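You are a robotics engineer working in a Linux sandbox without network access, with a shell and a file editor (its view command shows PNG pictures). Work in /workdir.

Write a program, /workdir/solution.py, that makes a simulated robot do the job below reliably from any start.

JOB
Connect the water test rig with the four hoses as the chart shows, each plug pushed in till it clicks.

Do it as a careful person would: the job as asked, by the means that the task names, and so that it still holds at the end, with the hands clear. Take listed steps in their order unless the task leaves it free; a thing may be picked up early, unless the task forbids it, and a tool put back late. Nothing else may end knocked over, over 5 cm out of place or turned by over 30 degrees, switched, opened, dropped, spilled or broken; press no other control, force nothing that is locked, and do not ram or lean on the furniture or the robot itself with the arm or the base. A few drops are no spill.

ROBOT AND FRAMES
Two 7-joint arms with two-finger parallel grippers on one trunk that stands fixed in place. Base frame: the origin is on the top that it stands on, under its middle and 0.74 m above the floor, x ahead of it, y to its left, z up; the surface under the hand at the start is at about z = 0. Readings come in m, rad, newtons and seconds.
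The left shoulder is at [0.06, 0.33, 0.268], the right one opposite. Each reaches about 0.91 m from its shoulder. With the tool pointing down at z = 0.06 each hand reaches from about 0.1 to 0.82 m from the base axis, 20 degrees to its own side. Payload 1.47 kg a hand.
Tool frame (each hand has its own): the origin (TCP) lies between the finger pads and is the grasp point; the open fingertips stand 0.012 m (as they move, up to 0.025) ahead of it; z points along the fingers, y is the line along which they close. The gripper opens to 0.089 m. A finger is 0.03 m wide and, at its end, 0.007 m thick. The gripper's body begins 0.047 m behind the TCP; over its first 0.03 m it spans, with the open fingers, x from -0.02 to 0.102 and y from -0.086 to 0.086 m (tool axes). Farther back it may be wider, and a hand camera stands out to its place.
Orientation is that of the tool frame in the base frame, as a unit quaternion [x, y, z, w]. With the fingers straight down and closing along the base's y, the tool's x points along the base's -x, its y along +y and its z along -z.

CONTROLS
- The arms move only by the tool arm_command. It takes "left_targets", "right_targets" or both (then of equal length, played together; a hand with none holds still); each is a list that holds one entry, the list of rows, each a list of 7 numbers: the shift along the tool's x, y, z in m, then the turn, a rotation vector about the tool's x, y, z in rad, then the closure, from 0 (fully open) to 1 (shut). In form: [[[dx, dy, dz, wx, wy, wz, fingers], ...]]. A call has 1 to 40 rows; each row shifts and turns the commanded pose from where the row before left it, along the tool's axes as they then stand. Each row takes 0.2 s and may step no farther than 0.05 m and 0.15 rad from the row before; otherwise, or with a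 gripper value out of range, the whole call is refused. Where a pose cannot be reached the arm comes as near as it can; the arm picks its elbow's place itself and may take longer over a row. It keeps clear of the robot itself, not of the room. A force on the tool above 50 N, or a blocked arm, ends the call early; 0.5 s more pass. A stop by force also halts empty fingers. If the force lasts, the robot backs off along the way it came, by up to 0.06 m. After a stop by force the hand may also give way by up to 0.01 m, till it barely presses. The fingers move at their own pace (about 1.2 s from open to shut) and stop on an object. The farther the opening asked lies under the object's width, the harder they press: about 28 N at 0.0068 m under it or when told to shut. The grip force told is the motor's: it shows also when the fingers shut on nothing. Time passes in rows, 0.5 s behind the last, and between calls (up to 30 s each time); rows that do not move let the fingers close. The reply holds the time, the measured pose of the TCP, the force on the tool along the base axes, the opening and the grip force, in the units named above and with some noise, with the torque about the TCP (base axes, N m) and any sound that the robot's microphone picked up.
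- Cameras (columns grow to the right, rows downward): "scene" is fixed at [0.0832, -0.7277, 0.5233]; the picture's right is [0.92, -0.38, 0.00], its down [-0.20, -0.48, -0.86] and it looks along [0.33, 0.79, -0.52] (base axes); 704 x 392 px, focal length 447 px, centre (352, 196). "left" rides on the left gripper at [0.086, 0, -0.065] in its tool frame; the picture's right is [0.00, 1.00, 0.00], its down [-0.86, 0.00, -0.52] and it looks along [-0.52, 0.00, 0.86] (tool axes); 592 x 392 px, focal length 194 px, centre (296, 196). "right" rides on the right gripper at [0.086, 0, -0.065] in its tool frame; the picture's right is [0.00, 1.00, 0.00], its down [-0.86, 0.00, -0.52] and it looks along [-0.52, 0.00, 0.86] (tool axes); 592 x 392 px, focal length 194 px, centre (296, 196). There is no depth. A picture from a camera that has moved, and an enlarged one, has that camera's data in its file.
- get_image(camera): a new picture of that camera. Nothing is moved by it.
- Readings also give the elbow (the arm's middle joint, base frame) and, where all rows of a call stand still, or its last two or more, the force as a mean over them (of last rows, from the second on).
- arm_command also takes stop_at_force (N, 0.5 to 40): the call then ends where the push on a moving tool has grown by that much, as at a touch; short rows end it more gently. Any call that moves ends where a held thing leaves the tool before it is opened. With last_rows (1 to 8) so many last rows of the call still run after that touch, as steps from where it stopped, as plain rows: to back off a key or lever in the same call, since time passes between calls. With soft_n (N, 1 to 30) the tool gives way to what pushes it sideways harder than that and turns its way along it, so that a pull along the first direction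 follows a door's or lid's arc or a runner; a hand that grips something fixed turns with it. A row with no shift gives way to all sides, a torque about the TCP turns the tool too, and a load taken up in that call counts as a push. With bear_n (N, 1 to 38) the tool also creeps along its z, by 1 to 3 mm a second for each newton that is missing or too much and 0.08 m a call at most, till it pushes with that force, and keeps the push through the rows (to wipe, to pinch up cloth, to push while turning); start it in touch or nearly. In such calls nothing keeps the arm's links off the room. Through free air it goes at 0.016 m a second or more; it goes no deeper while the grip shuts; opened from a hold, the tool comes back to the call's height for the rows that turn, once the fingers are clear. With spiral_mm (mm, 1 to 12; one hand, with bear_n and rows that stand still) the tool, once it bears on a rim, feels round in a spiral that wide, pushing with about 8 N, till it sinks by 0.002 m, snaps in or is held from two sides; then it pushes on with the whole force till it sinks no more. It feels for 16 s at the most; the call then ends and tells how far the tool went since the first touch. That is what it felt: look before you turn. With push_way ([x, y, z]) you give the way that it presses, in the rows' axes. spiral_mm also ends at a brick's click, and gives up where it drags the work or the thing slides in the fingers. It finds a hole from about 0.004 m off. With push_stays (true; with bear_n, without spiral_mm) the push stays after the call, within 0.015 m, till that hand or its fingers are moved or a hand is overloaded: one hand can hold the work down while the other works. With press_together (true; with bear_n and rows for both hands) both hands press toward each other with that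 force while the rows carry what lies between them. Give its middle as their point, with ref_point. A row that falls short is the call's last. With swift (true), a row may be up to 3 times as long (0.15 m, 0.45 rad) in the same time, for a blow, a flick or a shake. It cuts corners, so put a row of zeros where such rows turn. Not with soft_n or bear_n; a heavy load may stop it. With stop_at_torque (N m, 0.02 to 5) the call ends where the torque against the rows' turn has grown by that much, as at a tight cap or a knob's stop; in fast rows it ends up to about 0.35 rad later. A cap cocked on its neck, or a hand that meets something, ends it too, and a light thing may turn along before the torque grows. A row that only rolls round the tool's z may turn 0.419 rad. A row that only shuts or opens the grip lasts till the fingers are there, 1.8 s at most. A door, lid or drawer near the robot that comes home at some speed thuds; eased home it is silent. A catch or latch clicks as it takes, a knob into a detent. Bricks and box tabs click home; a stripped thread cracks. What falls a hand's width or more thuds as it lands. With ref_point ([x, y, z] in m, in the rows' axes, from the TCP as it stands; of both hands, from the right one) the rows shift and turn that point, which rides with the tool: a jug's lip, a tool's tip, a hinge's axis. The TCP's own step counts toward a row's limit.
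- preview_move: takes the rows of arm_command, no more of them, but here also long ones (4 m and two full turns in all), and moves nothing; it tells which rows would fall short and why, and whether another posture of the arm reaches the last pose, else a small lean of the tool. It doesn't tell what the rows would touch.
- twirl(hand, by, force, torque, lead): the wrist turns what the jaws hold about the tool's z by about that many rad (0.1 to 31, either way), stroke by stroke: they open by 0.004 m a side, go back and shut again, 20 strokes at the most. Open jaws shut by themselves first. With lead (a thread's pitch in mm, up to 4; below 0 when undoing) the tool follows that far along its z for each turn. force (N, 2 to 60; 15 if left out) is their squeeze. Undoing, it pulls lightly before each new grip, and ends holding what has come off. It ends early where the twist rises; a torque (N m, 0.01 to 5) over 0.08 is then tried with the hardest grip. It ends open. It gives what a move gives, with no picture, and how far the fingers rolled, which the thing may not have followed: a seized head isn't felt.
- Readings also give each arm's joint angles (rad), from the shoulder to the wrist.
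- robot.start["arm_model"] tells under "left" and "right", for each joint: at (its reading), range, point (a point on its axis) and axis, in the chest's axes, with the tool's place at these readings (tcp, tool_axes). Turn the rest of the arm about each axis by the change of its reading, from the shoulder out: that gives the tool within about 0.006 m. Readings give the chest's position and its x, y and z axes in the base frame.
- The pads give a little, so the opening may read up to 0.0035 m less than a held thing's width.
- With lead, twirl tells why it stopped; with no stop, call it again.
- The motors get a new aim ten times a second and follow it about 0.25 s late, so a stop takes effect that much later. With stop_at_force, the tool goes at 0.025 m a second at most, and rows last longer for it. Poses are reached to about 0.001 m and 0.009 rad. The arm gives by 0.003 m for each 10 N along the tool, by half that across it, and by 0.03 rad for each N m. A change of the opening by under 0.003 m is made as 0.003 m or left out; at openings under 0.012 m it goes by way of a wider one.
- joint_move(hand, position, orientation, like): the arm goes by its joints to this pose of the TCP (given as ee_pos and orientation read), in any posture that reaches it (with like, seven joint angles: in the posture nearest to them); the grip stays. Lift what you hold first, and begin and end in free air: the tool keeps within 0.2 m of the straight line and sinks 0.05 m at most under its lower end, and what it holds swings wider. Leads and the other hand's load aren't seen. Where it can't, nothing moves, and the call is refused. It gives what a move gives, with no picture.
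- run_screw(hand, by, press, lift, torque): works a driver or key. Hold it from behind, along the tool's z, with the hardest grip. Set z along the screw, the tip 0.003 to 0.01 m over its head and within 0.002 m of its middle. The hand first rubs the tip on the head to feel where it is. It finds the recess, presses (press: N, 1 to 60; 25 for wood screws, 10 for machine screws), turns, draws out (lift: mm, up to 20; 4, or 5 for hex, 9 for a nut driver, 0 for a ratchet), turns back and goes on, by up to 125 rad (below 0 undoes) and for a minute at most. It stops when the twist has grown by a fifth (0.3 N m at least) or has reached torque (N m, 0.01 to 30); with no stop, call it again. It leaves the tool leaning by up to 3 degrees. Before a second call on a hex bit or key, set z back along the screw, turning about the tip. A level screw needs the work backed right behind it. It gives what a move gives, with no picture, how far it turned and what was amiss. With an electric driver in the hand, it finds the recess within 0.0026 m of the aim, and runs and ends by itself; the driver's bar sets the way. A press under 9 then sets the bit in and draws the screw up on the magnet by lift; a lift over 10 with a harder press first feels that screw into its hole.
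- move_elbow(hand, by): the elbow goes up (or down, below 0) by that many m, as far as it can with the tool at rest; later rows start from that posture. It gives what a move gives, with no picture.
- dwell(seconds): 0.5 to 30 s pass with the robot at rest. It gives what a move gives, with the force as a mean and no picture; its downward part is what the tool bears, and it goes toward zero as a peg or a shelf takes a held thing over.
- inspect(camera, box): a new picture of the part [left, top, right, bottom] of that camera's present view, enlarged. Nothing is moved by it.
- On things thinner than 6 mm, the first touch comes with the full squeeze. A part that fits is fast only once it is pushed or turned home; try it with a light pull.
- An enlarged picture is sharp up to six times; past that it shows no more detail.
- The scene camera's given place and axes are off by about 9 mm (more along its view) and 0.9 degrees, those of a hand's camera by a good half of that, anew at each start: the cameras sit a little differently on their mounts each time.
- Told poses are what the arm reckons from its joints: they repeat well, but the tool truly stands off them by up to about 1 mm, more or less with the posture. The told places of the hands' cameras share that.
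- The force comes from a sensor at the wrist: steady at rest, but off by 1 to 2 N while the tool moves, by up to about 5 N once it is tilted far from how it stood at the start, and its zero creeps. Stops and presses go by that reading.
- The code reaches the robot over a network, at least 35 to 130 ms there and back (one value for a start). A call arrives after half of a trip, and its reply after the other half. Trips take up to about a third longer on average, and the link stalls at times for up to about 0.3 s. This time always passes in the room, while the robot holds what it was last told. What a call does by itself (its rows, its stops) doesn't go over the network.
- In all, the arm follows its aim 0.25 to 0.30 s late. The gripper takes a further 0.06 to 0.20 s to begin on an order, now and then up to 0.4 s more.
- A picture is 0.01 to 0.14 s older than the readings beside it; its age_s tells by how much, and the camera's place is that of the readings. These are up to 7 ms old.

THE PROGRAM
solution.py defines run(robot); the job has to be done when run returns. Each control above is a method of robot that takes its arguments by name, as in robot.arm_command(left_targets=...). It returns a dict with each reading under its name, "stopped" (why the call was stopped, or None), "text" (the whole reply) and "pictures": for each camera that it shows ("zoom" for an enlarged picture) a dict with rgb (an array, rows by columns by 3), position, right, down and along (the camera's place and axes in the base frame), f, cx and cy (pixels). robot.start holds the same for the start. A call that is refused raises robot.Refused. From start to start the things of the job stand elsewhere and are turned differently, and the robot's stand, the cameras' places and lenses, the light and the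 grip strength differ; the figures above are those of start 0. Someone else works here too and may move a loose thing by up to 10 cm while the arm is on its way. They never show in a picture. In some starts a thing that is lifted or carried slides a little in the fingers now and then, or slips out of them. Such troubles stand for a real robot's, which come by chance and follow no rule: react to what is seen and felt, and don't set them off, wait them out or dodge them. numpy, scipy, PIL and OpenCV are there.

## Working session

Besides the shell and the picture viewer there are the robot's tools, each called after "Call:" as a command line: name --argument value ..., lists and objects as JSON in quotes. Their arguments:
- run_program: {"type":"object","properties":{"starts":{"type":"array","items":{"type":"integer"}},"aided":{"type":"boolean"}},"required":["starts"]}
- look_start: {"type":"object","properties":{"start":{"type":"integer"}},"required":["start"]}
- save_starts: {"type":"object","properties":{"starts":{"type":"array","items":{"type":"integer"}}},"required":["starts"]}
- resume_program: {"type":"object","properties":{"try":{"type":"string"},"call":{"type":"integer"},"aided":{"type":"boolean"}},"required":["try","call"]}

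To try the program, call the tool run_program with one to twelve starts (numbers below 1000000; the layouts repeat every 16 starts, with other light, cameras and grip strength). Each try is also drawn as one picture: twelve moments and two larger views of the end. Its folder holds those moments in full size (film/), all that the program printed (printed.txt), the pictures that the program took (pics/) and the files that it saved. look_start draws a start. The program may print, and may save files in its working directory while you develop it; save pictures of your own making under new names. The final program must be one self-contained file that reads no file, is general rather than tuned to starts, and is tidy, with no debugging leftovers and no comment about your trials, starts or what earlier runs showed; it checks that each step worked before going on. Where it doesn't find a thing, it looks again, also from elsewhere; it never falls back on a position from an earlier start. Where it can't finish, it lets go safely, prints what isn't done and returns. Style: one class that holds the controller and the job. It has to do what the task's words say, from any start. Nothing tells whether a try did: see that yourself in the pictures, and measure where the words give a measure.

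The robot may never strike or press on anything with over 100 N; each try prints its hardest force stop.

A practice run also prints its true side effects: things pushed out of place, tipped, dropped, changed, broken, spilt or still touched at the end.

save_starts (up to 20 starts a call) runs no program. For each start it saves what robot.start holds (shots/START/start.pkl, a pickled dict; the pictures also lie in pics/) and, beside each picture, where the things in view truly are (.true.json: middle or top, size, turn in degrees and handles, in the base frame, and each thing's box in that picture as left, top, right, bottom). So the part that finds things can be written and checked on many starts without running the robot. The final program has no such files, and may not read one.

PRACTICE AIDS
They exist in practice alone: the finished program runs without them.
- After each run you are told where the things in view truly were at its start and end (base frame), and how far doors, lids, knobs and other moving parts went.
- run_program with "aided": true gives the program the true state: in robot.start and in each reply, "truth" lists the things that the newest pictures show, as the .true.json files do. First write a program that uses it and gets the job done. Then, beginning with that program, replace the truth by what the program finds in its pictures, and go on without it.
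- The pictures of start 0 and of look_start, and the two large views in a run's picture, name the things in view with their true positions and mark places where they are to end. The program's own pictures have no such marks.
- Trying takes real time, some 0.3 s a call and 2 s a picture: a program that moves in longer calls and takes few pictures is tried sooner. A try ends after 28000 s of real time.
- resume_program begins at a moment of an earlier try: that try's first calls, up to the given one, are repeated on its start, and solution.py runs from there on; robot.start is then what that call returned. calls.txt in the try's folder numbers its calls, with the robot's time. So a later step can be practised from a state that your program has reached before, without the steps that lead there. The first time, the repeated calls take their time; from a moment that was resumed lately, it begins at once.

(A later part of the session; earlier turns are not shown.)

```bash
cd /workdir && cat job.py
```

```text
class HoseJob:
    """The robot's controller and the job. A step that does not work raises a RuntimeError."""

    def __init__(self, robot):
        self.robot = robot
        self.state = robot.start
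        self.sounds = []
        self.arms = [arm_of(name, robot.start) for name in ("left", "right")]
        self.chart = None  # the colour for each socket, from left to right
        self.sockets = None
        self.inward = X
        self.done = set()
        self.tried = []
        self.fixed = None  # map of the heights of what must not be touched
        self.plugs, self.lines, self.others = {}, {}, {}  # by colour: loose plugs, hose, map of the other hoses
        self.log = []; self.surveys = 0; self.calls = 0  #D

    # ---- controller

    def reading(self, arm, name):
        return np.array(self.state[f"{arm.name}_{name}"], float)

    def pose(self, arm):
        return self.reading(arm, "ee_pos"), Rotation.from_quat(self.reading(arm, "orientation")).as_matrix()

    def move(self, arm, *poses, step=0.04, turn=0.14, rest=0, **options):
        """Goes straight from pose to pose, then rests for some rows. Returns why it did not get there, or None."""
        position, axes = self.pose(arm)
        rows = []
        for goal, goal_axes in poses:
            shift, rotation = goal - position, turn_between(axes, goal_axes)
            count = int(max(np.linalg.norm(shift) / step, np.linalg.norm(rotation) / turn)) + 1
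            for _ in range(count):
                rows.append(np.r_[axes.T @ shift / count, rotation / count, arm.closure].tolist())
                axes = axes @ Rotation.from_rotvec(rotation / count).as_matrix()
            position = goal
        rows += [[0.0] * 6 + [arm.closure]] * rest
        for first in range(0, len(rows), 40):
            self.state = self.robot.arm_command(**{f"{arm.name}_targets": [rows[first:first + 40]]}, **options)
            self.trace(arm, f'move {len(rows)} {list(options.values())[:1]} err {np.round((self.pose(arm)[0] - position) * 1000, 1)}')  #D
            self.sounds += [line for line in self.state["text"].splitlines() if line.startswith("heard")]
            if self.state["stopped"] or "out of reach" in self.state["text"]:
                return self.state["stopped"] or "the hand fell short"
        return None

    def go(self, arm, *poses, **options):
        """A move that has to arrive."""
        stopped = self.move(arm, *poses, **options)
        if stopped or np.linalg.norm(self.pose(arm)[0] - poses[-1][0]) > 0.008:
            raise RuntimeError(stopped or "the hand fell short")

    def swing(self, arm, position, axes, wrist=0.0):
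        """Goes by the joints to a pose in free air, which leaves the elbow up."""
        try:
            self.state = self.robot.joint_move(hand=arm.name, position=position.tolist(),
                                               orientation=Rotation.from_matrix(axes).as_quat().tolist(),
                                               like=posture(arm, position, axes, wrist).tolist())
            self.trace(arm, 'swing')  #D
        except self.robot.Refused as refusal:
            print('REFUSED', refusal)  #D
            if wrist:
                raise RuntimeError("the wrist could not be turned over") from refusal
            self.go(arm, (position, axes))

    def open_to(self, arm, gap):
        closure = 1 - gap / FULL_GAP
        if closure != arm.closure:
            arm.closure = closure
            self.move(arm, rest=1)

    def park(self, arm):
        self.swing(arm, np.array([0.30, arm.side * 0.31, 0.26]), tool_axes(arm.side * 0.5, -0.5))

    def frame(self, arm):
        """Where a hand's camera now stands and looks. No picture is taken."""
        position, axes = self.pose(arm)
        view = arm.camera._replace(position=position + axes @ arm.camera.position, axes=axes @ arm.camera.axes)
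        return corrected(view, arm.correction)

    def picture(self, arm, point, times):
        """An enlarged picture round a point, without the camera's correction."""
        whole = np.array(arm.camera.rgb.shape[1::-1])
        size = np.ceil(whole / times)
        corner = np.clip(np.round(project(self.frame(arm), point) - size / 2), 0, whole - size)
        reply = self.robot.inspect(camera=arm.name, box=[int(value) for value in (*corner, *(corner + size))])
        view = view_of(reply["pictures"]["zoom"])
        self.keep(arm, view._replace(position=self.pose(arm)[0] + view.axes @ arm.camera.axes.T @ arm.camera.position), reply)  #D
        return view._replace(position=self.pose(arm)[0] + view.axes @ arm.camera.axes.T @ arm.camera.position)

    def look(self, arm, point, times):
        return corrected(self.picture(arm, point, times), arm.correction)

    def keep(self, arm, view, reply):  #D
        import inspect  #D
        tag = [f.function for f in inspect.stack(0)[1:6] if f.function not in ('look', 'picture', '<listcomp>')][0]  #D
        self.log.append(dict(view=tuple(view._replace(rgb=cv2.imencode('.png', view.rgb, [16, 1])[1])), hand=arm.name, pose=self.pose(arm), corr=arm.correction.copy(), tag=tag, gap=self.reading(arm, 'finger_gap'), truth=reply.get('truth'), done=set(self.done), survey=self.surveys))  #D
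        self.calls += 1; print('    pic', len(self.log) - 1, tag)  #D
#D
    def trace(self, arm, what):  #D
        s, h = self.state, arm.name; self.calls += 1  #D
        extra = [l for l in s['text'].split('\n') if not l.startswith(('clock', 'left_', 'right_', 'chest', 'left joints', 'right joints', 'stops so far'))]  #D
        print('   ', self.calls, s['clock'], h[0], what, s[h + '_ee_pos'], 'F', s[h + '_contact_force'], 'gap', s[h + '_finger_gap'], 'J', np.round(s[h + '_joint angles'], 2), 'Ey', s[h + '_elbow'][1], extra or '')  #D
#D
    # ---- the rig and its chart

    def read_chart(self, arm):
        for y, times in ((0.0, 1.5), (0.1, 1.5), (-0.1, 1.5), (0.05, 1.1), (-0.05, 2.0)):
            self.move(arm, (np.array([0.30, y, 0.33]), tool_axes(0, 0.55)), rest=1)
            frame = self.frame(arm)
            self.chart = chart_order(self.look(arm, frame.position + frame.axes[:, 2], times))
            if self.chart:
                return
        raise RuntimeError("the chart could not be read")

    def find_sockets(self, arm):
        found = []
        for y, z in ((0.08, 0.17), (-0.06, 0.17), (0.15, 0.19), (-0.13, 0.19), (0.0, 0.15), (0.12, 0.15), (-0.1, 0.15)):
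            self.move(arm, (np.array([0.26, y, z]), tool_axes(0, 0.45)), rest=1)
            for place in socket_row([self.look(arm, [0.37, y + side, SOCKET_HEIGHT], 2.6) for side in (0.4, 0.0, -0.4)]):
                if all(np.linalg.norm(place - known) > 0.025 for known in found):
                    found.append(place)
            if len(found) == SOCKETS:
                self.sockets = np.array(sorted(found, key=lambda place: -place[1]))
                return
            if len(found) > SOCKETS:
                found = []
        raise RuntimeError("the rig's eight sockets were not found")

    def calibrate(self, arm):
        """Finds how a hand's camera sits, and just where the sockets are, from several standpoints."""
        front, middle, sights = self.sockets[:, 0].mean(), np.clip(self.sockets[:, 1].mean(), -0.05, 0.05), []
        for number, (rise, (back, y, z, yaw, pitch, roll)) in enumerate(product((0.0, 0.02), CALIBRATION_POSES)):
            position = np.array([front - back, middle + arm.side * y, z + rise])
            axes = tool_axes(arm.side * yaw, pitch, arm.side * roll)
            if number == 0:
                self.swing(arm, position + 0.04 * Z, axes)
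            self.move(arm, (position, axes), rest=2)
            frame = self.frame(arm)
            facing = unit(self.sockets - frame.position) @ self.inward > 0.42
            for index in np.flatnonzero(in_view(frame, self.sockets) & facing):
                picture = self.picture(arm, self.sockets[index], 5)
                view, reach = corrected(picture, arm.correction), 0.028 if number < 2 else 0.012
                place = socket_near(view, self.sockets[index], self.inward, reach, RING_RADIUS)
                if place is not None:
                    sights.append((picture, index, project(view, place)))
            arm.correction, self.sockets, miss = fit_camera(sights, arm.correction, self.sockets)
            if number + 1 >= len(CALIBRATION_POSES) and len(sights) >= 16 and miss < 0.0006:
                self.inward = unit(np.cross(self.sockets[0] - self.sockets[-1], Z))
                print(arm.name, 'sights', len(sights), 'miss %.2f' % (miss * 1000), np.round(self.sockets[[0, -1]].ravel() * 1000, 1))  #D
                return
        raise RuntimeError(f"the {arm.name} camera could not be calibrated")

    def study_rig(self):
        left, right = self.arms
        self.park(left)
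        self.park(right)
        self.read_chart(right)
        self.find_sockets(right)
        for arm in (right, left):
            self.calibrate(arm)
            self.swing(arm, self.pose(arm)[0] + 0.07 * Z, tool_axes(0, -0.3))
            self.park(arm)

    def depth(self, points):
        """How far behind the rig's face points lie."""
        return (points - self.sockets.mean(0)) @ self.inward

    def sockets_for(self, colour):
        return [index for index in range(SOCKETS) if self.chart[index] == colour]

    def seated(self, index):
        """The plug as it sits in a socket."""
        return Plug(self.chart[index], self.sockets[index] - SEAT * self.inward, self.inward)

    # ---- the hoses on the table

    def survey(self, standpoint):
        """Looks down on the table with both hands, from one of three standpoints."""
        front, groups = self.sockets[:, 0].mean(), []
        for arm in self.arms:
            y = arm.side * 0.19 + (0.0, 0.04, -0.04)[standpoint % 3]
            self.swing(arm, np.array([max(front - 0.05, 0.3), y, 0.36]), tool_axes(0, -0.54))
            self.open_to(arm, FULL_GAP)
            tiles = ((front - 0.18, 1.2), (front - 0.26, 2.7), (front - 0.10, 2.7))
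            groups.append([self.look(arm, [x, y + arm.side * 0.03, 0.0], times) for x, times in tiles])
        self.take_stock(groups)

    def take_stock(self, groups):
        """Checks that the plugs that were put in are still there, and finds the others and the hoses."""
        for index in sorted(self.done):
            share = max(barrel_share(view, self.seated(index)) for views in groups for view in views)
            if share < 0.8: print('SEATED', index, '%.2f' % share)  #D
            if share < 0.3:
                self.done.remove(index)
        rgb = table_map(groups)
        brass = brass_mask(rgb)
        self.fixed = self.obstacles(brass)
        free = (self.depth(TABLE) < -0.007) & (self.fixed < 0) & (TABLE[..., 0] > -0.03)
        masks = {colour: fill_holes(mask, 90) & free for colour, mask in colour_masks(rgb).items()}
        for colour, own in masks.items():
            ends = [self.sockets[index] - 0.05 * self.inward for index in self.sockets_for(colour) if index in self.done]
            self.plugs[colour] = find_plugs(colour, own, brass)[:2 - len(ends)]
            self.others[colour] = np.any([mask for mask in masks.values() if mask is not own], axis=0)
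            self.lines[colour] = trace_hose(own, self.others[colour], ends + [plug.centre for plug in self.plugs[colour]])
        self.top = rgb.copy()  #D
        for line in self.lines.values():  #D
            for p in line: cv2.circle(self.top, tuple(int(v) for v in np.round((p - TABLE[0, 0])[1::-1] * 1000)), 1, (255, 255, 255), -1)  #D
        for p in sum(self.plugs.values(), []): cv2.line(self.top, *(tuple(int(v) for v in np.round((q - TABLE[0, 0])[1::-1] * 1000)) for q in (p.centre, p.centre + .035 * p.axis)), (255, 0, 255), 2)  #D
        cv2.imwrite('top%02d.jpg' % self.surveys, self.top[::-1, ::-1, ::-1]); self.surveys += 1  #D

    def obstacles(self, brass):
        """A map of the heights of the rig, the seated plugs, the robot's mast and any wooden boards."""
        depth, along = self.depth(TABLE), np.cross(Z, self.inward)
        beside = ((TABLE - self.sockets[0]) @ along < 0.05) & ((TABLE - self.sockets[-1]) @ along > -0.05)
        boards = ndimage.maximum_filter(ndimage.minimum_filter(fill_holes(brass, 2500), 35), 39)
        heights = np.select([beside & (depth > 0.02), beside & (depth > -0.001), beside & (depth > -0.007),
                             np.hypot(TABLE[..., 0], TABLE[..., 1]) < 0.06, boards],
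                            [2 * BLOCK_HEIGHT, BLOCK_HEIGHT, 0.009, 0.3, 0.03], -0.01)
        for index in self.done:
            lane = np.abs((TABLE - self.sockets[index]) @ along) < PLUG_RADIUS + 0.002
            heights[lane & (depth > -0.045) & (depth < 0)] = SOCKET_HEIGHT + PLUG_RADIUS
        return heights

    # ---- choosing the next step

    def clears(self, pose, gap):
        """Whether the hand in a pose is clear of what must not be touched."""
        points = pose[0] + hand_points(gap) @ pose[1].T
        return np.all(at(self.fixed, points) < points[:, 2])

    def crowding(self, colour, pose):
        """The shares of the room between the fingers, and of that under them, that other hoses take up."""
        return np.array([at(self.others[colour], pose[0] + patch((-19, 19), across) @ pose[1].T).mean()
                         for across in ((0, 6), (9, 19))])

    def fenced_in(self, place, socket):
        """Whether a place lies in the loop of a connected hose that a plug would hook on its way to a socket."""
        for colour, line in self.lines.items():
            first, last = self.sockets_for(colour)
            if {first, last} <= self.done and not first < socket < last:
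                loop = np.vstack([self.sockets[first], line, self.sockets[last]])[:, :2].astype(np.float32)
                if cv2.pointPolygonTest(loop, (float(place[0]), float(place[1])), False) > 0:
                    return True
        return False

    def grasp_cost(self, plug, slide, socket):
        """How much is in the way of a plug's grasp."""
        poses = grasp_poses(plug, slide)
        if not (self.clears(poses[0], GAP) and self.clears(poses[-1], GAP + 0.004)):
            return np.inf
        return (self.crowding(plug.colour, poses[0]) @ (40, 6) + self.crowding(plug.colour, poses[-1]) @ (6, 1)
                + 8 * self.fenced_in(poses[0][0], socket) + np.abs(slide) @ (20, 100))

    def place_cost(self, plug, socket):
        """How hard a plug would be to take if it lay in some place."""
        room = min(np.linalg.norm((plug.centre - arm.points[0])[:2]) for arm in self.arms)
        return min(self.grasp_cost(plug, slide, socket) for slide in SLIDES) + 200 * max(0.175 - room, 0)

    def loose_ends(self):
        """Yields each loose end, with its socket and its hose's line from there on."""
        for colour, line in self.lines.items():
            free = [index for index in self.sockets_for(colour) if index not in self.done]
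< truncated lines 263-272 >
...lack > 0)), max(slack[0], 0)
        return plug._replace(centre=plug.centre + push * plug.axis), push

    def order_cost(self, end, ends):
        """How far down the list an end comes.

        A hose that is begun comes first, then those nearest to the rig. The first end of a hose should drag the
        second to a good place, and the hose's loop should not come to lie round another hose's second end.
        """
        first, last = self.sockets_for(end.colour)
        if {first, last} & self.done:
            return 0.0
        plug, push = self.trailing(end)
        cost = 5 - 30 * self.depth(end.line).mean() + 80 * push + min(self.place_cost(plug, first + last - end.socket), 12) / 3
        middle, half = self.sockets[[first, last], 1].mean(), (self.sockets[first, 1] - self.sockets[last, 1]) / 2
        for other in ends:
            plug, push = self.trailing(other)
            low, high = self.sockets_for(other.colour)
            inside = np.hypot(self.depth(plug.centre) / LOOP_DEPTH, (plug.centre[1] - middle) / half) < 1.1
            cost += 4 * ((high < first or last < low) and inside and push < 0.03)
        return cost

    def shifts(self, end):
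        """Yields the ways to shift a hose so that its plug comes free, each with its cost.

        The hose is drawn back along itself. Once its other end is in, it is also swung about that, away from the rig.
        """
        anchored, pivot = bool(set(self.sockets_for(end.colour)) & self.done), end.line[-1]
        away = np.sign(end.line[0, 1] - pivot[1])
        motions = product((0, 4, 8), away * np.array([0, 0.15, 0.3])) if anchored else product((4, 7, 10, 13), [0])
        stretches = [stretch_of(end, steps) for steps in range(5, min(len(end.line) - 7, 19 if anchored else 99))]
        for steps, angle in motions:
            if not (steps or angle) or steps + 3 >= len(end.line):
                continue
            plug = swung(stretch_of(end, steps), pivot, angle)
            spring = 10 * anchored * max(plug.axis @ self.inward - 0.25, 0)
            cost = 2.5 + 0.08 * steps + 2 * abs(angle) + self.place_cost(plug, end.socket) + spring
            for number, stretch in enumerate(stretches):
                goal = swung(stretch._replace(centre=stretch.centre - 0.01 * steps * stretch.axis), pivot, angle)
                start, _, finish = shift_poses(stretch, goal)
                if self.clears(grasp_poses(stretch)[0], GAP + 0.004) and self.clears(finish, GAP + 0.01):
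                    passed = [((start[0] + finish[0]) / 2, start[1]), finish]
                    yield (cost + (0.06 if anchored else 0.01) * number + self.crowding(end.colour, start) @ (40, 40)
                           + sum(self.crowding(end.colour, pose) @ (3, 3) for pose in passed),
                           Plan(stretch, end.socket, (0, 0), goal))

    def options(self):
        """Yields the ways to go on, each with its cost. What has been tried in the same place costs more."""
        ends = list(self.loose_ends())
        for end in ends:
            due = self.order_cost(end, ends)
            print('   cost', end.colour, end.socket, '%.1f' % due, [np.round([self.grasp_cost(p, s, end.socket) for s in SLIDES], 1) for p in self.plugs[end.colour] if np.linalg.norm(p.centre - end.line[0]) < 0.01])  #D
            grasps = [(self.grasp_cost(plug, slide, end.socket), Plan(plug, end.socket, slide))
                      for plug in self.plugs[end.colour] if np.linalg.norm(plug.centre - end.line[0]) < 0.01
                      for slide in SLIDES]
            shifted = sum(old.socket == end.socket and old.goal is not None for old in self.tried)
            for cost, plan in grasps + [(cost + 0.7 * shifted, plan) for cost, plan in self.shifts(end)]:
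                if cost < 20:
                    yield due + cost + sum(0.5 + 1.5 * (old.slide == plan.slide) for old in self.tried_at(plan.plug)), plan

    def tried_at(self, plug):
        return [plan for plan in self.tried
                if plan.plug.colour == plug.colour and np.linalg.norm(plan.plug.centre - plug.centre) < 0.025]

    def ready_pose(self, socket):
        """Where the hand holds a plug a little in front of a socket."""
        position = self.sockets[socket] - (TIP + GRIP_BACK + 0.022) * self.inward + GRIP_DEPTH * Z
        return position, tool_axes(yaw_of(self.inward))

    def choose(self):
        """The cheapest option that an arm can carry out, with that arm and its posture, or None."""
        for cost, plan in sorted(self.options(), key=lambda option: option[0])[:200]:
            poses, ready = grasp_poses(plan.plug, plan.slide), self.ready_pose(plan.socket)
            if plan.goal:
                poses += shift_poses(plan.plug, plan.goal)
            else:
                poses += [lifted(poses[-1]), above(ready), ready, (ready[0] + 0.04 * self.inward, ready[1])]
            arms = sorted(self.arms, key=lambda arm: -arm.side * (poses[0][0][1] + poses[-1][0][1]))
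            used = Counter((old.wrist < 0, old.arm.name) for old in self.tried_at(plan.plug))
            for wrist, arm in sorted(product(WRISTS, arms), key=lambda way: used[way[0] < 0, way[1].name]):
                if reaches(arm, wrist, poses):
                    print('PLAN', plan.plug.colour, *[f'[{p.centre[0] * 1000:.0f} {p.centre[1] * 1000:.0f} {np.degrees(yaw_of(p.axis)):.0f}]' for p in (plan.plug, plan.goal) if p], 'socket', plan.socket, 'comb%.0f' % (plan.slide[0] * 1000) if plan.slide[0] else 'scoop%.0f' % (plan.slide[1] * 1000) if plan.slide[1] else '', arm.name[0].upper() + 'f' * (wrist < 0), 'cost %.1f' % cost, 'call', self.calls)  #D
                    return plan._replace(arm=arm, wrist=wrist)
        return None

    # ---- handling plugs and hoses

    def step_in(self, arm, wrist):
        """Takes the other hand aside and this one to its station, in the posture that the work needs."""
        other = next(other for other in self.arms if other is not arm)
        self.swing(other, np.array([0.3, other.side * 0.38, 0.36]), tool_axes(other.side * 0.6, -0.54))
        self.open_to(arm, GAP)
        self.swing(arm, *arm.station)
        if wrist:
            self.swing(arm, *arm.station, wrist)

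    def step_out(self, arm):
        """Lets go, and takes the hand up and back to its station. A hose that hangs on a finger is stripped off."""
        self.open_to(arm, GAP + 0.004)
        start = above(self.pose(arm), 0.12)
        for sway in (0.5, -0.5, 0.9, -0.9):
            stopped = self.move(arm, start, approach_poses(arm, start)[0], arm.station, step=0.02, stop_at_force=5)
            if not stopped or "force" not in stopped:
                break
            print('NOTE caught', self.reading(arm, 'contact_force')); self.look(arm, self.pose(arm)[0], 2)  #D
            place = start[0] - (self.depth(start[0]) + 0.1) * self.inward
            self.move(arm, above((place, tool_axes(sway)), 0.075), step=0.02, stop_at_force=8)
        if abs(self.reading(arm, "joint angles")[4]) > 1:
            self.swing(arm, *arm.station)

    def locate(self, arm, plug):
        """A close look at a plug on the table."""
        view, across = self.look(arm, plug.centre, 4), np.cross(Z, plug.axis)
        seen = fit_plug(view, plug, np.array([0.0025 * plug.axis, 0.002 * across, 0.002 * Z]),
                        np.array([0.08 * across, 0.05 * Z]))
        self.log[-1].update(guess=tuple(plug), fit=tuple(seen))  #D
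        print('   table fit', np.round((seen.centre - plug.centre) * 1000, 1), 'yaw %.1f tilt %.1f score %.2f share %.2f' % (np.degrees(wrap(yaw_of(seen.axis) - yaw_of(plug.axis))), np.degrees(seen.axis[2]), fit_plug.score, barrel_share(view, seen)))  #D
        if barrel_share(view, seen) < 0.6:
            raise RuntimeError("the plug is not where it was")
        return seen

    def check_grip(self, arm, radius):
        if abs(self.reading(arm, "finger_gap") - 2 * radius) > 0.002:
            raise RuntimeError("the fingers do not hold what they should")

    def grip(self, arm, poses, radius):
        """Comes down gently round a plug or a hose, as far as the fingers get, and shuts them on it."""
        self.go(arm, above(poses[0], 0.07), step=0.01)
        self.move(arm, poses[0], step=0.004, stop_at_force=6)
        if poses[1:]:
            raised = max(self.pose(arm)[0][2] - poses[0][0][2] + 0.0005, 0) * Z
            self.move(arm, *[(position + raised, axes) for position, axes in poses[1:-1]],
                      step=0.005, turn=0.06, stop_at_force=12)
        self.move(arm, poses[-1], step=0.002, stop_at_force=6)
        print('   down', np.round((self.pose(arm)[0] - poses[-1][0]) * 1000, 1))  #D
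        if np.linalg.norm(self.pose(arm)[0] - poses[-1][0]) > 0.011:
            raise RuntimeError("the fingers did not get down")
        self.open_to(arm, 0.0)
        self.check_grip(arm, radius)

    def sight(self, arm, held, socket):
        """One close look for both the held plug (given and returned in the tool's frame) and the socket's mouth."""
        position, axes = self.pose(arm)
        back, across, down = axes.T
        plug = Plug(held.colour, position + axes @ held.centre, axes @ held.axis)
        view = self.look(arm, plug.centre - 0.006 * back, 3.6)
        ray = unit(plug.centre - view.position)
        seen = fit_plug(view, plug, np.array([0.003 * np.cross(ray, across), 0.002 * ray, 0.0007 * across]),
                        np.array([0.07 * down, 0.01 * across]))
        mouth = socket_near(view, self.sockets[socket], self.inward, 0.005, MOUTH_RADIUS)
        self.log[-1].update(guess=tuple(plug), fit=tuple(seen))  #D
        print('   hand fit', np.round((seen.centre - position) @ axes * 1000, 1), 'tilt %.1f score %.2f' % (np.degrees(seen.axis @ down), fit_plug.score), 'mouth', None if mouth is None else np.round((mouth - self.sockets[socket])[1:] * 1000, 1), [(np.round((t['centre'] - position) @ axes * 1000, 1), t['tilt']) for t in self.log[-1]['truth'] or [] if t['name'] == held.colour + ' hose plug' and np.linalg.norm(t['centre'] - position) < 0.05] or '')  #D
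        return Plug(held.colour, (seen.centre - position) @ axes, seen.axis @ axes), self.sockets[socket] if mouth is None else mouth

    def push_home(self, arm, held, socket):
        """From the ready pose, pushes the held plug into its socket. Tells whether it clicked and stood a light pull."""
        held, mouth = self.sight(arm, held, socket)
        tilt = held.axis[2] - np.clip(held.axis[2], -0.04, 0.02)
        axes = tool_axes(yaw_of(self.inward), np.clip(tilt, -0.15, 0.25))
        touch = mouth - axes @ (held.centre + TIP * held.axis)

        def push(way, force):
            return self.move(arm, (self.pose(arm)[0] + way * self.inward, self.pose(arm)[1]), step=0.001, stop_at_force=force)

        def clicked():
            return any("snap" in sound or "click" in sound for sound in self.sounds)

        for distance in (0.012, 0.004):
            self.move(arm, (touch - distance * self.inward, axes), step=0.004, stop_at_force=10)
        self.sounds.clear()
        push(0.03, 10)
        print('   first', np.round((self.pose(arm)[0] - touch)[0] * 1000, 1))  #D
        if not clicked() and (self.pose(arm)[0] - touch) @ self.inward < 0.004:
            self.move(arm, rest=2, bear_n=10, spiral_mm=6, push_way=(self.inward @ axes).tolist())
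            print('NOTE spiral', np.round((self.pose(arm)[0] - touch) * 1000, 1))  #D
        for force in (24, 32):
            if not clicked():
                push(0.025, force)
                if force > 30: print('NOTE hard')  #D
        print('   pushed', np.round((self.pose(arm)[0] - touch) * 1000, 1), clicked())  #D
        return clicked() and bool(push(-0.008, 4)) and not any("pop" in sound for sound in self.sounds)

    def plug_in(self, plan):
        """Takes a plug to its socket and pushes it home. One that will not go in is laid back."""
        arm, ready, plug = plan.arm, self.ready_pose(plan.socket), self.locate(plan.arm, plan.plug)
        self.grip(arm, grasp_poses(plug, plan.slide), PLUG_RADIUS)
        grasp = self.pose(arm)
        depth = grasp[0][2] - max(plug.centre[2] - 0.002, PLUG_RADIUS)
        held = Plug(plug.colour, depth * Z - GRIP_BACK * X, -X)
        try:
            self.go(arm, lifted(grasp), above(ready), step=0.02, turn=0.1, stop_at_force=12)
            for _ in range(3):
                self.go(arm, ready, step=0.005, rest=1, stop_at_force=15)
                self.check_grip(arm, PLUG_RADIUS)
                if self.push_home(arm, held, plan.socket):
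                    self.done.add(plan.socket)
                    return
                position, axes = self.pose(arm)
                self.go(arm, (position - 0.02 * self.inward, axes), step=0.002, stop_at_force=30)
            raise RuntimeError("the plug did not go in")
        except RuntimeError:
            if self.reading(arm, "finger_gap") > HOSE_RADIUS:
                self.move(arm, above(self.pose(arm)), above(grasp), step=0.02, turn=0.1, stop_at_force=15)
                self.move(arm, above(self.pose(arm), grasp[0][2] + 0.002), step=0.005, stop_at_force=5)
            raise

    def shift_hose(self, plan):
        self.grip(plan.arm, grasp_poses(plan.plug), HOSE_RADIUS)
        self.move(plan.arm, *shift_poses(plan.plug, plan.goal), step=0.005, stop_at_force=8)

    def carry_out(self, plan):
        self.tried.append(plan)
        try:
            self.step_in(plan.arm, plan.wrist)
            self.go(plan.arm, *approach_poses(plan.arm, grasp_poses(plan.plug, plan.slide)[0]), rest=1)
            if plan.goal:
                self.shift_hose(plan)
            else:
                self.plug_in(plan)
        except RuntimeError as failure:
            print(f"{plan.plug.colour} hose: {failure}; looking again")
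        self.step_out(plan.arm)

    def connect_all(self):
        idle = 0
        while True:
            self.survey(idle)
            if len(self.done) == SOCKETS:
                return
            if idle > 4 or len(self.tried) >= 5 * SOCKETS:
                raise RuntimeError("no further plug could be put in")
            plan = self.choose()
            idle = 0 if plan else idle + 1
            if plan:
                self.carry_out(plan)

    def run(self):
        try:
            self.study_rig()
            self.connect_all()
            print("All eight plugs are in as the chart shows.")
        except (RuntimeError, self.robot.Refused) as failure:
            missing = [f"socket {index + 1}" + (f" ({self.chart[index]})" if self.chart else "")
                       for index in range(SOCKETS) if index not in self.done]
            print(f"Not done: {failure}. Without a plug, counted from the left: {', '.join(missing)}.")
            for arm in self.arms:
                self.open_to(arm, GAP + 0.007)
                position, axes = self.pose(arm)
                self.move(arm, (position + max(0.2 - position[2], 0) * Z, axes))
```

```bash
cd /workdir && cat lib.py
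```

```text
"""Connects the water test rig with four hoses as its chart shows."""
from collections import Counter, namedtuple
from itertools import combinations, product
from types import SimpleNamespace

import cv2
import numpy as np
from scipy import ndimage, sparse
from scipy.optimize import least_squares
from scipy.sparse.csgraph import dijkstra
from scipy.spatial import cKDTree
from scipy.spatial.transform import Rotation

X, Y, Z = np.eye(3)
HUES = {"red": (2.0, 16.0), "yellow": (46.0, 16.0), "green": (135.0, 35.0), "blue": (215.0, 28.0)}

SOCKETS = 8
SOCKET_HEIGHT = 0.038
RING_RADIUS = 0.0115
MOUTH_RADIUS = 0.0062
BLOCK_HEIGHT = 0.06
PLUG_RADIUS = 0.0075
HOSE_RADIUS = 0.003
HOSE_SPAN = 0.385  # from a socket to where the other plug of its hose comes to lie
LOOP_DEPTH = 0.21  # how far a connected hose stands out from the rig
TIP = 0.0226  # from a plug's middle to the tip of its pin
SEAT = 0.0105  # from a seated plug's middle to the socket's mouth

FULL_GAP = 0.0888
GAP = 0.021  # the opening with which the fingers come down round a plug
FINGER_END = 0.0252  # from the TCP to the end of the nearly shut fingers
GRIP_DEPTH = 0.0185  # from the TCP down to a held plug's axis
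GRIP_BACK = 0.0095  # from the TCP forward to a held plug's middle
SCOOP_ROLL = 0.3
HOVER = 0.09
# How the fingers may slide on the table before they shut: forward along the plug, and across it.
SLIDES = ((0, 0), (0.02, 0), (-0.02, 0), (0.035, 0), (-0.035, 0), (0.05, 0), (-0.05, 0),
          (0, 0.02), (0, -0.02), (0, 0.035), (0, -0.035))
WRISTS = (0.0, 0.4, -2.35, -2.6, -2.1)
# Distance from the rig, way to the arm's own side, height, yaw, pitch and roll.
CALIBRATION_POSES = ((0.09, 0.00, 0.15, 0.0, 0.45, 0.0), (0.07, -0.03, 0.10, -0.5, 0.15, 0.0),
                     (0.06, 0.03, 0.12, 0.1, 0.1, 0.45), (0.07, 0.11, 0.10, 0.7, 0.15, 0.0),
                     (0.03, 0.13, 0.11, 0.05, 0.0, -0.1))
# The points that the map of the table shows, 1 mm to the pixel.
TABLE = np.dstack([*np.mgrid[-80:520, -600:600] / 1000, np.full((600, 1200), PLUG_RADIUS)])

View = namedtuple("View", "rgb f centre position axes")
Plug = namedtuple("Plug", "colour centre axis")
End = namedtuple("End", "colour socket line")
# A plan with a goal shifts a hose: its plug then stands for the stretch of hose that is gripped.
Plan = namedtuple("Plan", "plug socket slide goal arm wrist", defaults=(None, None, None))


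# ---- geometry and cameras

def tool_axes(yaw=0.0, pitch=0.0, roll=0.0):
    """Tool orientation: fingers down, camera looking toward yaw; pitch leans the fingers that way."""
    return Rotation.from_euler("ZXY", [yaw, roll, -pitch]).as_matrix() @ np.diag([-1.0, 1.0, -1.0])


def unit(v):
    return v / np.linalg.norm(v, axis=-1, keepdims=True)


def wrap(angle):
    return (angle + np.pi) % (2 * np.pi) - np.pi


def yaw_of(direction):
    return np.arctan2(direction[1], direction[0])


def turn_between(a, b):
    return Rotation.from_matrix(a.T @ b).as_rotvec()


def grid(origin, row_step, column_step, rows, columns):
    return origin + np.arange(rows)[:, None, None] * row_step + np.arange(columns)[None, :, None] * column_step


def patch(along, across, step=0.0015):
    """Points that fill a rectangle and its mirror image, given in mm along a plug and across it."""
    along, across = (np.linspace(low, high, int((high - low) / 1000 / step) + 2) / 1000 for low, high in (along, across))
    return (along[:, None, None] * X + np.r_[across, -across][:, None] * Y).reshape(-1, 3)


def view_of(picture):
    axes = np.array([picture["right"], picture["down"], picture["along"]], float).T
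    centre = np.array([picture["cx"], picture["cy"]]) - 0.5
    return View(picture["rgb"], picture["f"], centre, np.array(picture["position"], float), axes)


def corrected(view, correction):
    """The view with its camera shifted and turned, both in the camera's axes."""
    return view._replace(position=view.position + view.axes @ correction[:3],
                         axes=view.axes @ Rotation.from_rotvec(correction[3:]).as_matrix())


def project(view, points):
    local = (np.asarray(points) - view.position) @ view.axes
    return view.centre + view.f * local[..., :2] / np.maximum(local[..., 2:], 1e-4)


def in_view(view, points):
    pixels = project(view, points)
    return np.all((pixels >= 0) & (pixels <= np.array(view.rgb.shape[1::-1]) - 1), axis=-1)


def mosaic(views, points):
    """The colours at a grid of points, from the last view that shows each, and which points are shown."""
    image = np.zeros(points.shape, np.uint8)
    seen = np.zeros(points.shape[:2], bool)
    for view in views:
        inside = in_view(view, points)
        image[inside] = cv2.remap(view.rgb, project(view, points).astype(np.float32), None, cv2.INTER_LINEAR)[inside]
        seen |= inside
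    return image, seen


def colour_masks(rgb):
    hue, saturation, value = cv2.split(cv2.cvtColor(rgb.astype(np.float32) / 255, cv2.COLOR_RGB2HSV))
    strong = (saturation > 0.34) & (value > 0.07)
    return {name: strong & (np.abs((hue - middle + 180) % 360 - 180) < width) for name, (middle, width) in HUES.items()}


# ---- seeing the rig

def roundness(rgb, seen, radius):
    """For each pixel, the share of the contrast in a disc round it that lies in concentric rings."""
    log = np.log(rgb.astype(np.float32) + 12)
    image = np.dstack([log.mean(2), 2 * (log[..., 0] - log[..., 2])])
    span = np.arange(-int(radius), int(radius) + 1)
    ring = np.floor(np.hypot(*np.meshgrid(span, span)) / radius * 14)
    disc = (ring < 14).astype(np.float32)
    mean = cv2.filter2D(image, -1, disc / disc.sum())
    total = (cv2.filter2D(image * image, -1, disc / disc.sum()) - mean * mean).sum(2)
    between = np.zeros_like(total)
    for index in np.unique(ring[ring < 14]):
        kernel = (ring == index).astype(np.float32)
        between += kernel.sum() / disc.sum() * ((cv2.filter2D(image, -1, kernel / kernel.sum()) - mean) ** 2).sum(2)
    whole = cv2.erode(seen.astype(np.uint8), disc.astype(np.uint8), borderValue=0)
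    return between / (total + 0.004) * whole


def socket_row(views):
    """Rough places of the sockets in pictures from one standpoint: round marks that stand in one line."""
    eye, step, marks = views[0].position, 0.0007, []
    for ahead in np.arange(0.28, 0.52, 0.02):
        points = grid(np.array([ahead, eye[1] + 0.42, SOCKET_HEIGHT + 0.032]), -step * Z, -step * Y, 92, 1200)
        score = roundness(*mosaic(views, points), RING_RADIUS / step)
        for row, column in np.argwhere((score == ndimage.maximum_filter(score, 31)) & (score > 0.6)):
            way = points[row, column] - eye
            marks.append((score[row, column], eye + way * (SOCKET_HEIGHT - eye[2]) / way[2]))
    places = []
    for _, place in sorted(marks, key=lambda mark: -mark[0]):
        if all(np.linalg.norm(place - known) > 0.02 for known in places):
            places.append(place)
    best = []
    for a, b in combinations(places, 2):
        across = np.cross(unit(b - a), Z)
        line = [place for place in places if abs((place - a) @ across) < 0.004]
        if abs(across[0]) > 0.9 and len(line) > len(best):
            best = line
    return best if len(best) >= 4 else []


def socket_near(view, place, inward, reach, radius):
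    """Where on the rig's face a picture shows the middle of a socket, within reach of a place, or None."""
    step, along = 0.00025, np.cross(inward, Z)
    half = int((reach + radius) / step)
    points = grid(place + half * step * (Z - along), -step * Z, step * along, 2 * half + 1, 2 * half + 1)
    score = roundness(*mosaic([view], points), radius / step)
    row, column = np.unravel_index(np.argmax(score), score.shape)
    near = score[row - 1:row + 2, column - 1:column + 2]
    if score[row, column] < 0.6 or near.min() <= 0:
        return None
    down, right = (0.5 * (s[0] - s[2]) / (s[0] - 2 * s[1] + s[2]) for s in (near[:, 1], near[1]))
    return points[row, column] + step * (right * along - down * Z)


def fit_camera(sights, correction, sockets):
    """Fits a camera's correction and a straight row of sockets to sightings. Also gives the typical miss."""
    def row(values):
        along = values[10:] - sockets[:, 1].mean()
        return np.c_[values[6] + values[7] * along, values[10:], values[8] + values[9] * along]

    def misses(values):
        places, result = row(values), []
        for view, index, pixel in sights:
            scale = np.linalg.norm(places[index] - view.position) / view.f
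            result.append(scale * (project(corrected(view, values[:6]), places[index]) - pixel))
        return np.r_[np.ravel(result) / 0.0002, values[:3] / 0.004, values[3:6] / 0.008,
                     (places - sockets)[:, :2].ravel() / 0.03, (places[:, 2] - SOCKET_HEIGHT) / 0.002]

    first = np.r_[correction, sockets[:, 0].mean(), 0.0, SOCKET_HEIGHT, 0.0, sockets[:, 1]]
    fit = least_squares(misses, first, loss="soft_l1", f_scale=2.0, x_scale=0.001)
    return fit.x[:6], row(fit.x), 0.0002 * np.median(np.abs(fit.fun[:max(2 * len(sights), 1)]))


def chart_order(view):
    """The colours of the chart's eight terminals from left to right, or None."""
    rgb, seen = mosaic([view], grid(np.array([0.58, view.position[1] + 0.5, 0.3]), -0.001 * Z, -0.001 * Y, 280, 1000))
    masks = colour_masks(rgb)
    labels = sum((index + 1) * mask.astype(int) for index, mask in enumerate(masks.values())) * seen
    columns, votes = np.arange(labels.shape[1]), Counter()
    for slope in np.linspace(-0.12, 0.12, 9):
        for row in range(labels.shape[0]):
            line = labels[np.clip(row + slope * (columns - 500), 0, labels.shape[0] - 1).astype(int), columns]
            runs = np.split(line, np.flatnonzero(np.diff(line)) + 1)
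            order = tuple(run[0] for run in runs if run[0] and 3 <= len(run) <= 22)
            for first in range(len(order) - SOCKETS + 1):
                if sorted(order[first:first + SOCKETS]) == [1, 1, 2, 2, 3, 3, 4, 4]:
                    votes[order[first:first + SOCKETS]] += 1
    if not votes or votes.most_common(1)[0][1] < 40:
        return None
    print('votes', [v for k, v in votes.most_common(3)])  #D
    return [list(masks)[index - 1] for index in votes.most_common(1)[0][0]]


# ---- seeing plugs and hoses

def plug_outline():
    """A plug's edges as seen from behind and above: way along it, toward the eye and across, for each edge.

    The first three (the barrel's front and rear and the hose's end) have the plug's colour on the same hand.
    """
    def arc(along, radius, span):
        angles = np.linspace(-span, span, 9)
        return np.c_[np.full(9, along), radius * np.cos(angles), radius * np.sin(angles)]

    def sides(first, last, thin, thick):
        return [np.c_[np.linspace(first, last, 9), np.zeros(9), side * np.linspace(thin, thick, 9)] for side in (1, -1)]

    return np.array([arc(11.1, 6.4, 1.2), arc(-14.45, 4.55, -1.4), arc(-22.3, 2.85, 1.4), arc(22.4, 2.75, 1.1),
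                     arc(-22.3, 3.8, 1.4), *sides(-11, 8, 7.0, 7.0), *sides(17.7, 21.7, 2.8, 2.8),
                     *sides(-21.2, -16.2, 3.9, 4.4)]) / 1000


def fit_plug(view, plug, shifts, turns):
    """Lays a plug's outline on a picture's edges. Shifts and turns are the likely errors of its centre and axis."""
    smooth = cv2.GaussianBlur(view.rgb.astype(np.float32), None, 1.0)
    hue, saturation, _ = cv2.split(cv2.cvtColor(smooth, cv2.COLOR_RGB2HSV))
    middle, width = HUES[plug.colour]
    own = np.exp(-(((hue - middle + 180) % 360 - 180) / (1.5 * width)) ** 2) * saturation
    log = np.log(smooth + 8)
    layers = np.dstack([log - 0.6 * log.mean(2, keepdims=True), own])
    outline, spread = plug_outline(), len(shifts)
    scale = view.f / np.linalg.norm(plug.centre - view.position)

    def placed(errors):
        return plug.centre + errors[..., :spread] @ shifts, unit(plug.axis + errors[..., spread:] @ turns)

    def contrast(errors, image, reach):
        centres, axes = placed(errors)
        across = unit(np.cross(axes, view.position - centres))
        frames = np.stack([axes, np.cross(across, axes), across], 1)
        pixels = project(view, centres[:, None, None] + outline @ frames[:, None])
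        normals = unit(np.gradient(pixels, axis=2))[..., ::-1] * [reach, -reach]
        inner, outer = (cv2.remap(image, (pixels + sign * normals).reshape(len(errors), -1, 2).astype(np.float32), None,
                                  cv2.INTER_LINEAR, borderMode=cv2.BORDER_REPLICATE) for sign in (-1, 1))
        steps = (inner - outer).reshape(*pixels.shape[:3], 4).mean(2)
        edges = np.sqrt(np.linalg.norm(steps[..., :3], axis=-1)).mean(1)
        return edges + 0.6 * steps[:, :3, 3].mean(1) - 0.002 * (errors ** 2).sum(1)

    random = np.random.default_rng(0)
    errors = 1.3 * random.standard_normal((6000, spread + len(turns)))
    for reach in np.repeat([0.0009, 0.0006, 0.0004, 0.0003], 4) * scale:
        scores = contrast(errors, cv2.GaussianBlur(layers, None, 0.6 * reach), reach)
        best = errors[np.argsort(-scores)[:40]]
        pairs = best[random.integers(0, 40, (3, 600))]
        errors = np.vstack([best, pairs[0] + 0.5 * (pairs[1] - pairs[2]) + random.normal(0, 0.02, pairs[0].shape)])
    fit_plug.score = scores.max()  #D
    return Plug(plug.colour, *placed(best[:5].mean(0)))


def fill_holes(mask, largest):
    labels, _ = ndimage.label(~mask)
    return mask | (np.bincount(labels.ravel()) < largest)[labels]


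def barrel_share(view, plug):
    """How much of a plug's barrel has the plug's colour in a picture."""
    across = unit(np.cross(plug.axis, view.position - plug.centre))
    colours, _ = mosaic([view], plug.centre + patch((-8, 8), (0, 5.5))[None] @ np.array([plug.axis, across, Z]))
    return colour_masks(colours)[plug.colour].mean()


def table_map(groups):
    """The table from above. Each group of views has one standpoint; the nearest one is used for each point."""
    image, nearest = np.zeros(TABLE.shape, np.uint8), np.full(TABLE.shape[:2], np.inf)
    for views in groups:
        rgb, seen = mosaic(views, TABLE)
        distance = np.where(seen, np.linalg.norm(TABLE - views[0].position, axis=-1), np.inf)
        image[distance < nearest] = rgb[distance < nearest]
        nearest = np.minimum(nearest, distance)
    return image


def at(image, points):
    """What a map of the table holds under some points."""
    cells = np.clip(np.round((points - TABLE[0, 0])[..., :2] * 1000), 0, np.array(image.shape) - 1).astype(int)
    return image[cells[..., 0], cells[..., 1]]


def brass_mask(rgb):
    """Where there is brass, or wood."""
    hue, saturation, _ = cv2.split(cv2.cvtColor(rgb.astype(np.float32), cv2.COLOR_RGB2HSV))
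    return ndimage.binary_closing((np.abs(hue - 40) < 22) & (saturation > 0.3), np.ones((3, 3)))


def likeness(own, brass, centres, yaws):
    """How much the map looks like a plug at these places: barrel, free flanks, steel ferrule, hose and brass pin."""
    turns = Rotation.from_euler("z", yaws[:, None]).as_matrix()
    parts = ((own, True, (-11, 8), (0, 5.5), 4), (own, False, (-10, 8), (10.5, 12), 1),
             (own, False, (-24, -19), (5.5, 7), 1), (own | brass, False, (16, 21), (5.5, 7), 1),
             (own, False, (-20, -18), (0, 2), 1), (own, True, (-33, -26), (0, 1.5), 1),
             (brass, True, (15, 21), (0, 1.5), 1), (own, False, (28, 36), (0, 1.5), 0.5))
    total = 0.0
    for mask, wanted, along, across, weight in parts:
        points = centres[:, None, None] + patch(along, across, 0.003) @ turns.transpose(0, 2, 1)
        total = total + weight * (at(mask, points) == wanted).mean(-1)
    return total / sum(part[-1] for part in parts)


def find_plugs(colour, own, brass):
    """The plugs in the map of one colour, the surest first."""
    solid = cv2.morphologyEx(own.astype(np.uint8), cv2.MORPH_CLOSE, np.ones((3, 3)))
    depth = cv2.GaussianBlur(cv2.distanceTransform(solid, cv2.DIST_L2, 5), None, 1.0)
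    yaws, found = np.arange(-np.pi, np.pi, 0.06), []
    peaks, count = ndimage.label((depth == ndimage.maximum_filter(depth, 15)) & (depth > 4.5) & (depth < 12))
    for cell in ndimage.maximum_position(depth, peaks, np.arange(1, count + 1)):
        centres = grid(TABLE[cell] - 0.009 * (X + Y), 0.0015 * X, 0.0015 * Y, 13, 13).reshape(-1, 3)
        centres = centres[at(depth, centres) > 3]
        scores = likeness(own, brass, centres, yaws)
        places, turns = np.nonzero(scores > scores.max() - 0.01)
        axis = unit(np.array([np.cos(yaws[turns]).mean(), np.sin(yaws[turns]).mean(), 0.0]))
        found.append((scores.max(), Plug(colour, centres[places].mean(0), axis)))
    plugs = []
    for score, plug in sorted(found, key=lambda entry: -entry[0]):
        if score > 0.87 and all(np.linalg.norm(plug.centre - other.centre) > 0.013 for other in plugs):
            plugs.append(plug)
            print('   plug', colour, '%.2f' % score, np.round(plug.centre[:2] * 1000), round(np.degrees(yaw_of(plug.axis))))  #D
    return plugs


def trace_hose(own, others, ends):
    """A hose's middle line from end to end, a point to the centimetre. Up to two of its ends may be given."""
    inner = ndimage.distance_transform_edt(own)
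    pieces, _ = ndimage.label(own)
    size = np.bincount(pieces.ravel(), own.ravel())[pieces][::2, ::2].ravel()
    points = TABLE[::2, ::2].reshape(-1, 3)
    tree = cKDTree(points)
    pairs = tree.query_pairs(0.003, output_type="ndarray")
    lengths = np.linalg.norm(points[pairs[:, 0]] - points[pairs[:, 1]], axis=1)
    gaps = np.where(own, 1e-6, np.where(ndimage.binary_dilation(others, iterations=2), 2.0, 12.0))

    def ways(toll, start):
        weights = lengths * toll[::2, ::2].ravel()[pairs].mean(1)
        graph = sparse.csr_matrix((weights, tuple(pairs.T)), shape=(len(points), len(points)))
        return dijkstra(graph, directed=False, indices=start, return_predecessors=True)

    def far_end(start):
        return np.argmax(np.where(size > 90, ways(1 + gaps, start)[0] - 1.3 * ways(gaps, start)[0], -np.inf))

    ends = [tree.query(end)[1] for end in ends] or [far_end(np.argmax(size))]
    path = [ends[1] if len(ends) > 1 else far_end(ends[0])]
    before = ways(gaps + 2 / (1 + inner), ends[0])[1]
    while path[-1] != ends[0]:
        path.append(before[path[-1]])
    line = ndimage.gaussian_filter1d(points[path[::-1]], 2.0, axis=0, mode="nearest")
    way = np.r_[0.0, np.cumsum(np.linalg.norm(np.diff(line, axis=0), axis=1))]
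    return np.array([np.interp(np.linspace(0, way[-1], int(way[-1] / 0.01) + 2), way, axis) for axis in line.T]).T


def stretch_of(end, steps):
    """The stretch of hose so many points from an end, in the form of a plug that lies there."""
    return Plug(end.colour, end.line[steps], unit(end.line[max(steps - 1, 0)] - end.line[steps + 3]))


def swung(plug, pivot, angle):
    turn = Rotation.from_euler("z", angle)
    return Plug(plug.colour, pivot + turn.apply(plug.centre - pivot), turn.apply(plug.axis))


# ---- hands and arms

def hand_points(gap):
    """Points on the underside of the hand, in the tool's frame."""
    levels = ((0, 0, 7, 15, 15), (6, 7, 14, 15, 15), (42, 14, 21, 18, 18), (50, 21, 30, 20, 20), (58, 30, 40, 20, 20))
    parts = [patch((-front, back), (500 * gap + inner, 500 * gap + outer), 0.004) + (FINGER_END - height / 1000) * Z
             for height, inner, outer, front, back in levels]
    return np.vstack(parts + [patch((-20, 102), (0, 60), 0.008) - 0.047 * Z])


def grasp_poses(plug, slide=(0, 0)):
    """The hand's way from where it comes down to where it shuts on a plug.

    Sliding along the plug, the fingers push other hoses off it. To slide across it they lean, and scoop it aside.
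    """
    (forward, aside), yaw = slide, yaw_of(plug.axis)
    upright = tool_axes(yaw)
    place = plug.centre - GRIP_BACK * plug.axis
    place[2] = max(place[2] - 0.005, PLUG_RADIUS)
    last = place + aside * upright[:, 1] + GRIP_DEPTH * Z
    if forward:
        return [(last + forward * upright[:, 0], upright), (last, upright), (last, upright)]
    if not aside:
        return [(last, upright)]
    leaning = tool_axes(yaw, 0.0, -np.sign(aside) * SCOOP_ROLL)
    lowest = (hand_points(GAP) @ leaning.T)[:, 2].min()
    first = place - leaning[:, 2] * (0.0008 - lowest - PLUG_RADIUS) / np.cos(SCOOP_ROLL)
    return [(first, leaning), (first + aside * upright[:, 1], leaning), (last + 0.005 * Z, upright), (last, upright)]


def above(pose, height=HOVER):
    """The pose drawn back along the fingers to a height."""
    position, axes = pose
    return position + axes[:, 2] * (height - position[2]) / axes[2, 2], axes


def approach_poses(arm, pose):
    """From the arm's station to above a pose, turning by way of the forward direction."""
    position, axes = above(pose)
    half = (yaw_of(-axes[:, 0]) + yaw_of(-arm.station[1][:, 0])) / 2
    return [((arm.station[0] + position) / 2, tool_axes(half)), (position, axes)]


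def lifted(pose):
    """The pose after a grasp: up, and a little back, so that nothing stays lying on the pin."""
    position, axes = above(pose)
    return position + 0.02 * axes[:, 0], axes


def shift_poses(stretch, goal):
    """From the grasp of a stretch of hose a little up, over to its goal, and down."""
    (start, axes), (finish, goal_axes) = grasp_poses(stretch) + grasp_poses(goal)
    return [(start + 0.008 * Z, axes), (finish + 0.008 * Z, goal_axes), (finish + 0.002 * Z, goal_axes)]


def arm_of(name, start):
    """An arm's joints, its hand's camera (in the tool's frame), and the station from which it works."""
    model, chest, side = start["arm_model"][name], np.array(start["chest position"]), 1.0 if name == "left" else -1.0
    view, axes = view_of(start["pictures"][name]), Rotation.from_quat(start[f"{name}_orientation"]).as_matrix()
    return SimpleNamespace(
        name=name, side=side, zero=np.array(model["at"]), limits=np.array(model["range"]),
        points=np.array(model["point"]) + chest, directions=unit(np.array(model["axis"])),
        tcp=np.array(model["tcp"]) + chest, tool=np.array(model["tool_axes"]).T,
        camera=view._replace(position=(view.position - start[f"{name}_ee_pos"]) @ axes, axes=axes.T @ view.axes),
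        correction=np.zeros(6), station=(np.array([0.19, side * 0.11, 0.12]), tool_axes(side * 0.6)), closure=0.0)


def way_left(arm, joints, position, axes):
    """At some joint angles: what is left of the way to a pose, how the joints move the tool, and the elbow's place."""
    turned, shift, points, directions = np.eye(3), np.zeros(3), [], []
    turns = Rotation.from_rotvec(arm.directions * (joints - arm.zero)[:, None]).as_matrix()
    for point, direction, turn in zip(arm.points, arm.directions, turns):
        points.append(turned @ point + shift)
        directions.append(turned @ direction)
        shift, turned = shift + turned @ (point - turn @ point), turned @ turn
    tcp, tool = turned @ arm.tcp + shift, turned @ arm.tool
    jacobian = np.hstack([np.cross(directions, tcp - points), directions]).T
    return np.r_[position - tcp, tool @ turn_between(tool, axes)], jacobian, points[3]


def posture(arm, position, axes, wrist):
    """Joint angles for a pose, with the elbow up and the forearm's roll (wrist) given."""
    bearing = yaw_of(position - arm.points[0])
    lead = arm.side * (yaw_of(-axes[:, 0]) - bearing)
    if abs(wrist) < np.pi / 2:
        joints = np.array([-arm.side * bearing, 0.0, 0.0, 2.4, 0.0, 0.8, lead - np.pi])
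    else:
        joints = np.array([-arm.side * bearing - 1.6, -0.8, 1.3, 2.7, wrist, -1.0, lead - 1.1])
    for _ in range(40):
        error, jacobian, _ = way_left(arm, joints, position, axes)
        error, jacobian = np.r_[error, wrist - joints[4]], np.vstack([jacobian, np.eye(7)[4]])
        if np.abs(error).max() < 5e-4:
            break
        step = np.linalg.solve(jacobian.T @ jacobian + 1e-5 * np.eye(7), jacobian.T @ error)
        joints = joints + step * min(1.0, 0.4 / np.abs(step).max())
    return np.r_[joints[:6], wrap(joints[6])]


def reaches(arm, wrist, poses):
    """Whether an arm can go from its station through some poses, its joints in range and its elbow up and tucked in."""
    places = np.array([position for position, _ in poses])
    if np.linalg.norm((places - arm.points[0])[:, :2], axis=1).min() < 0.152 or (arm.side * places[:, 1]).min() < -0.18:
        return False
    joints, poses = posture(arm, *arm.station, wrist), [arm.station] + approach_poses(arm, poses[0]) + poses
    for (start, axes), (goal, goal_axes) in zip(poses, poses[1:]):
        rotation = turn_between(axes, goal_axes)
        count = int(max(np.linalg.norm(goal - start) / 0.015, np.linalg.norm(rotation) / 0.15)) + 1
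        for share in np.arange(1, count + 1) / count:
            error, jacobian, elbow = way_left(arm, joints, start + share * (goal - start),
                                              axes @ Rotation.from_rotvec(share * rotation).as_matrix())
            joints = joints + jacobian.T @ np.linalg.solve(jacobian @ jacobian.T + 1e-6 * np.eye(6), error)
            room = np.minimum(joints - arm.limits[:, 0], arm.limits[:, 1] - joints)
            if room.min() < 0.03 or joints[3] < 0.8 or arm.side * elbow[1] > 0.47 or elbow[2] < 0.33:
                return False
    return True
```

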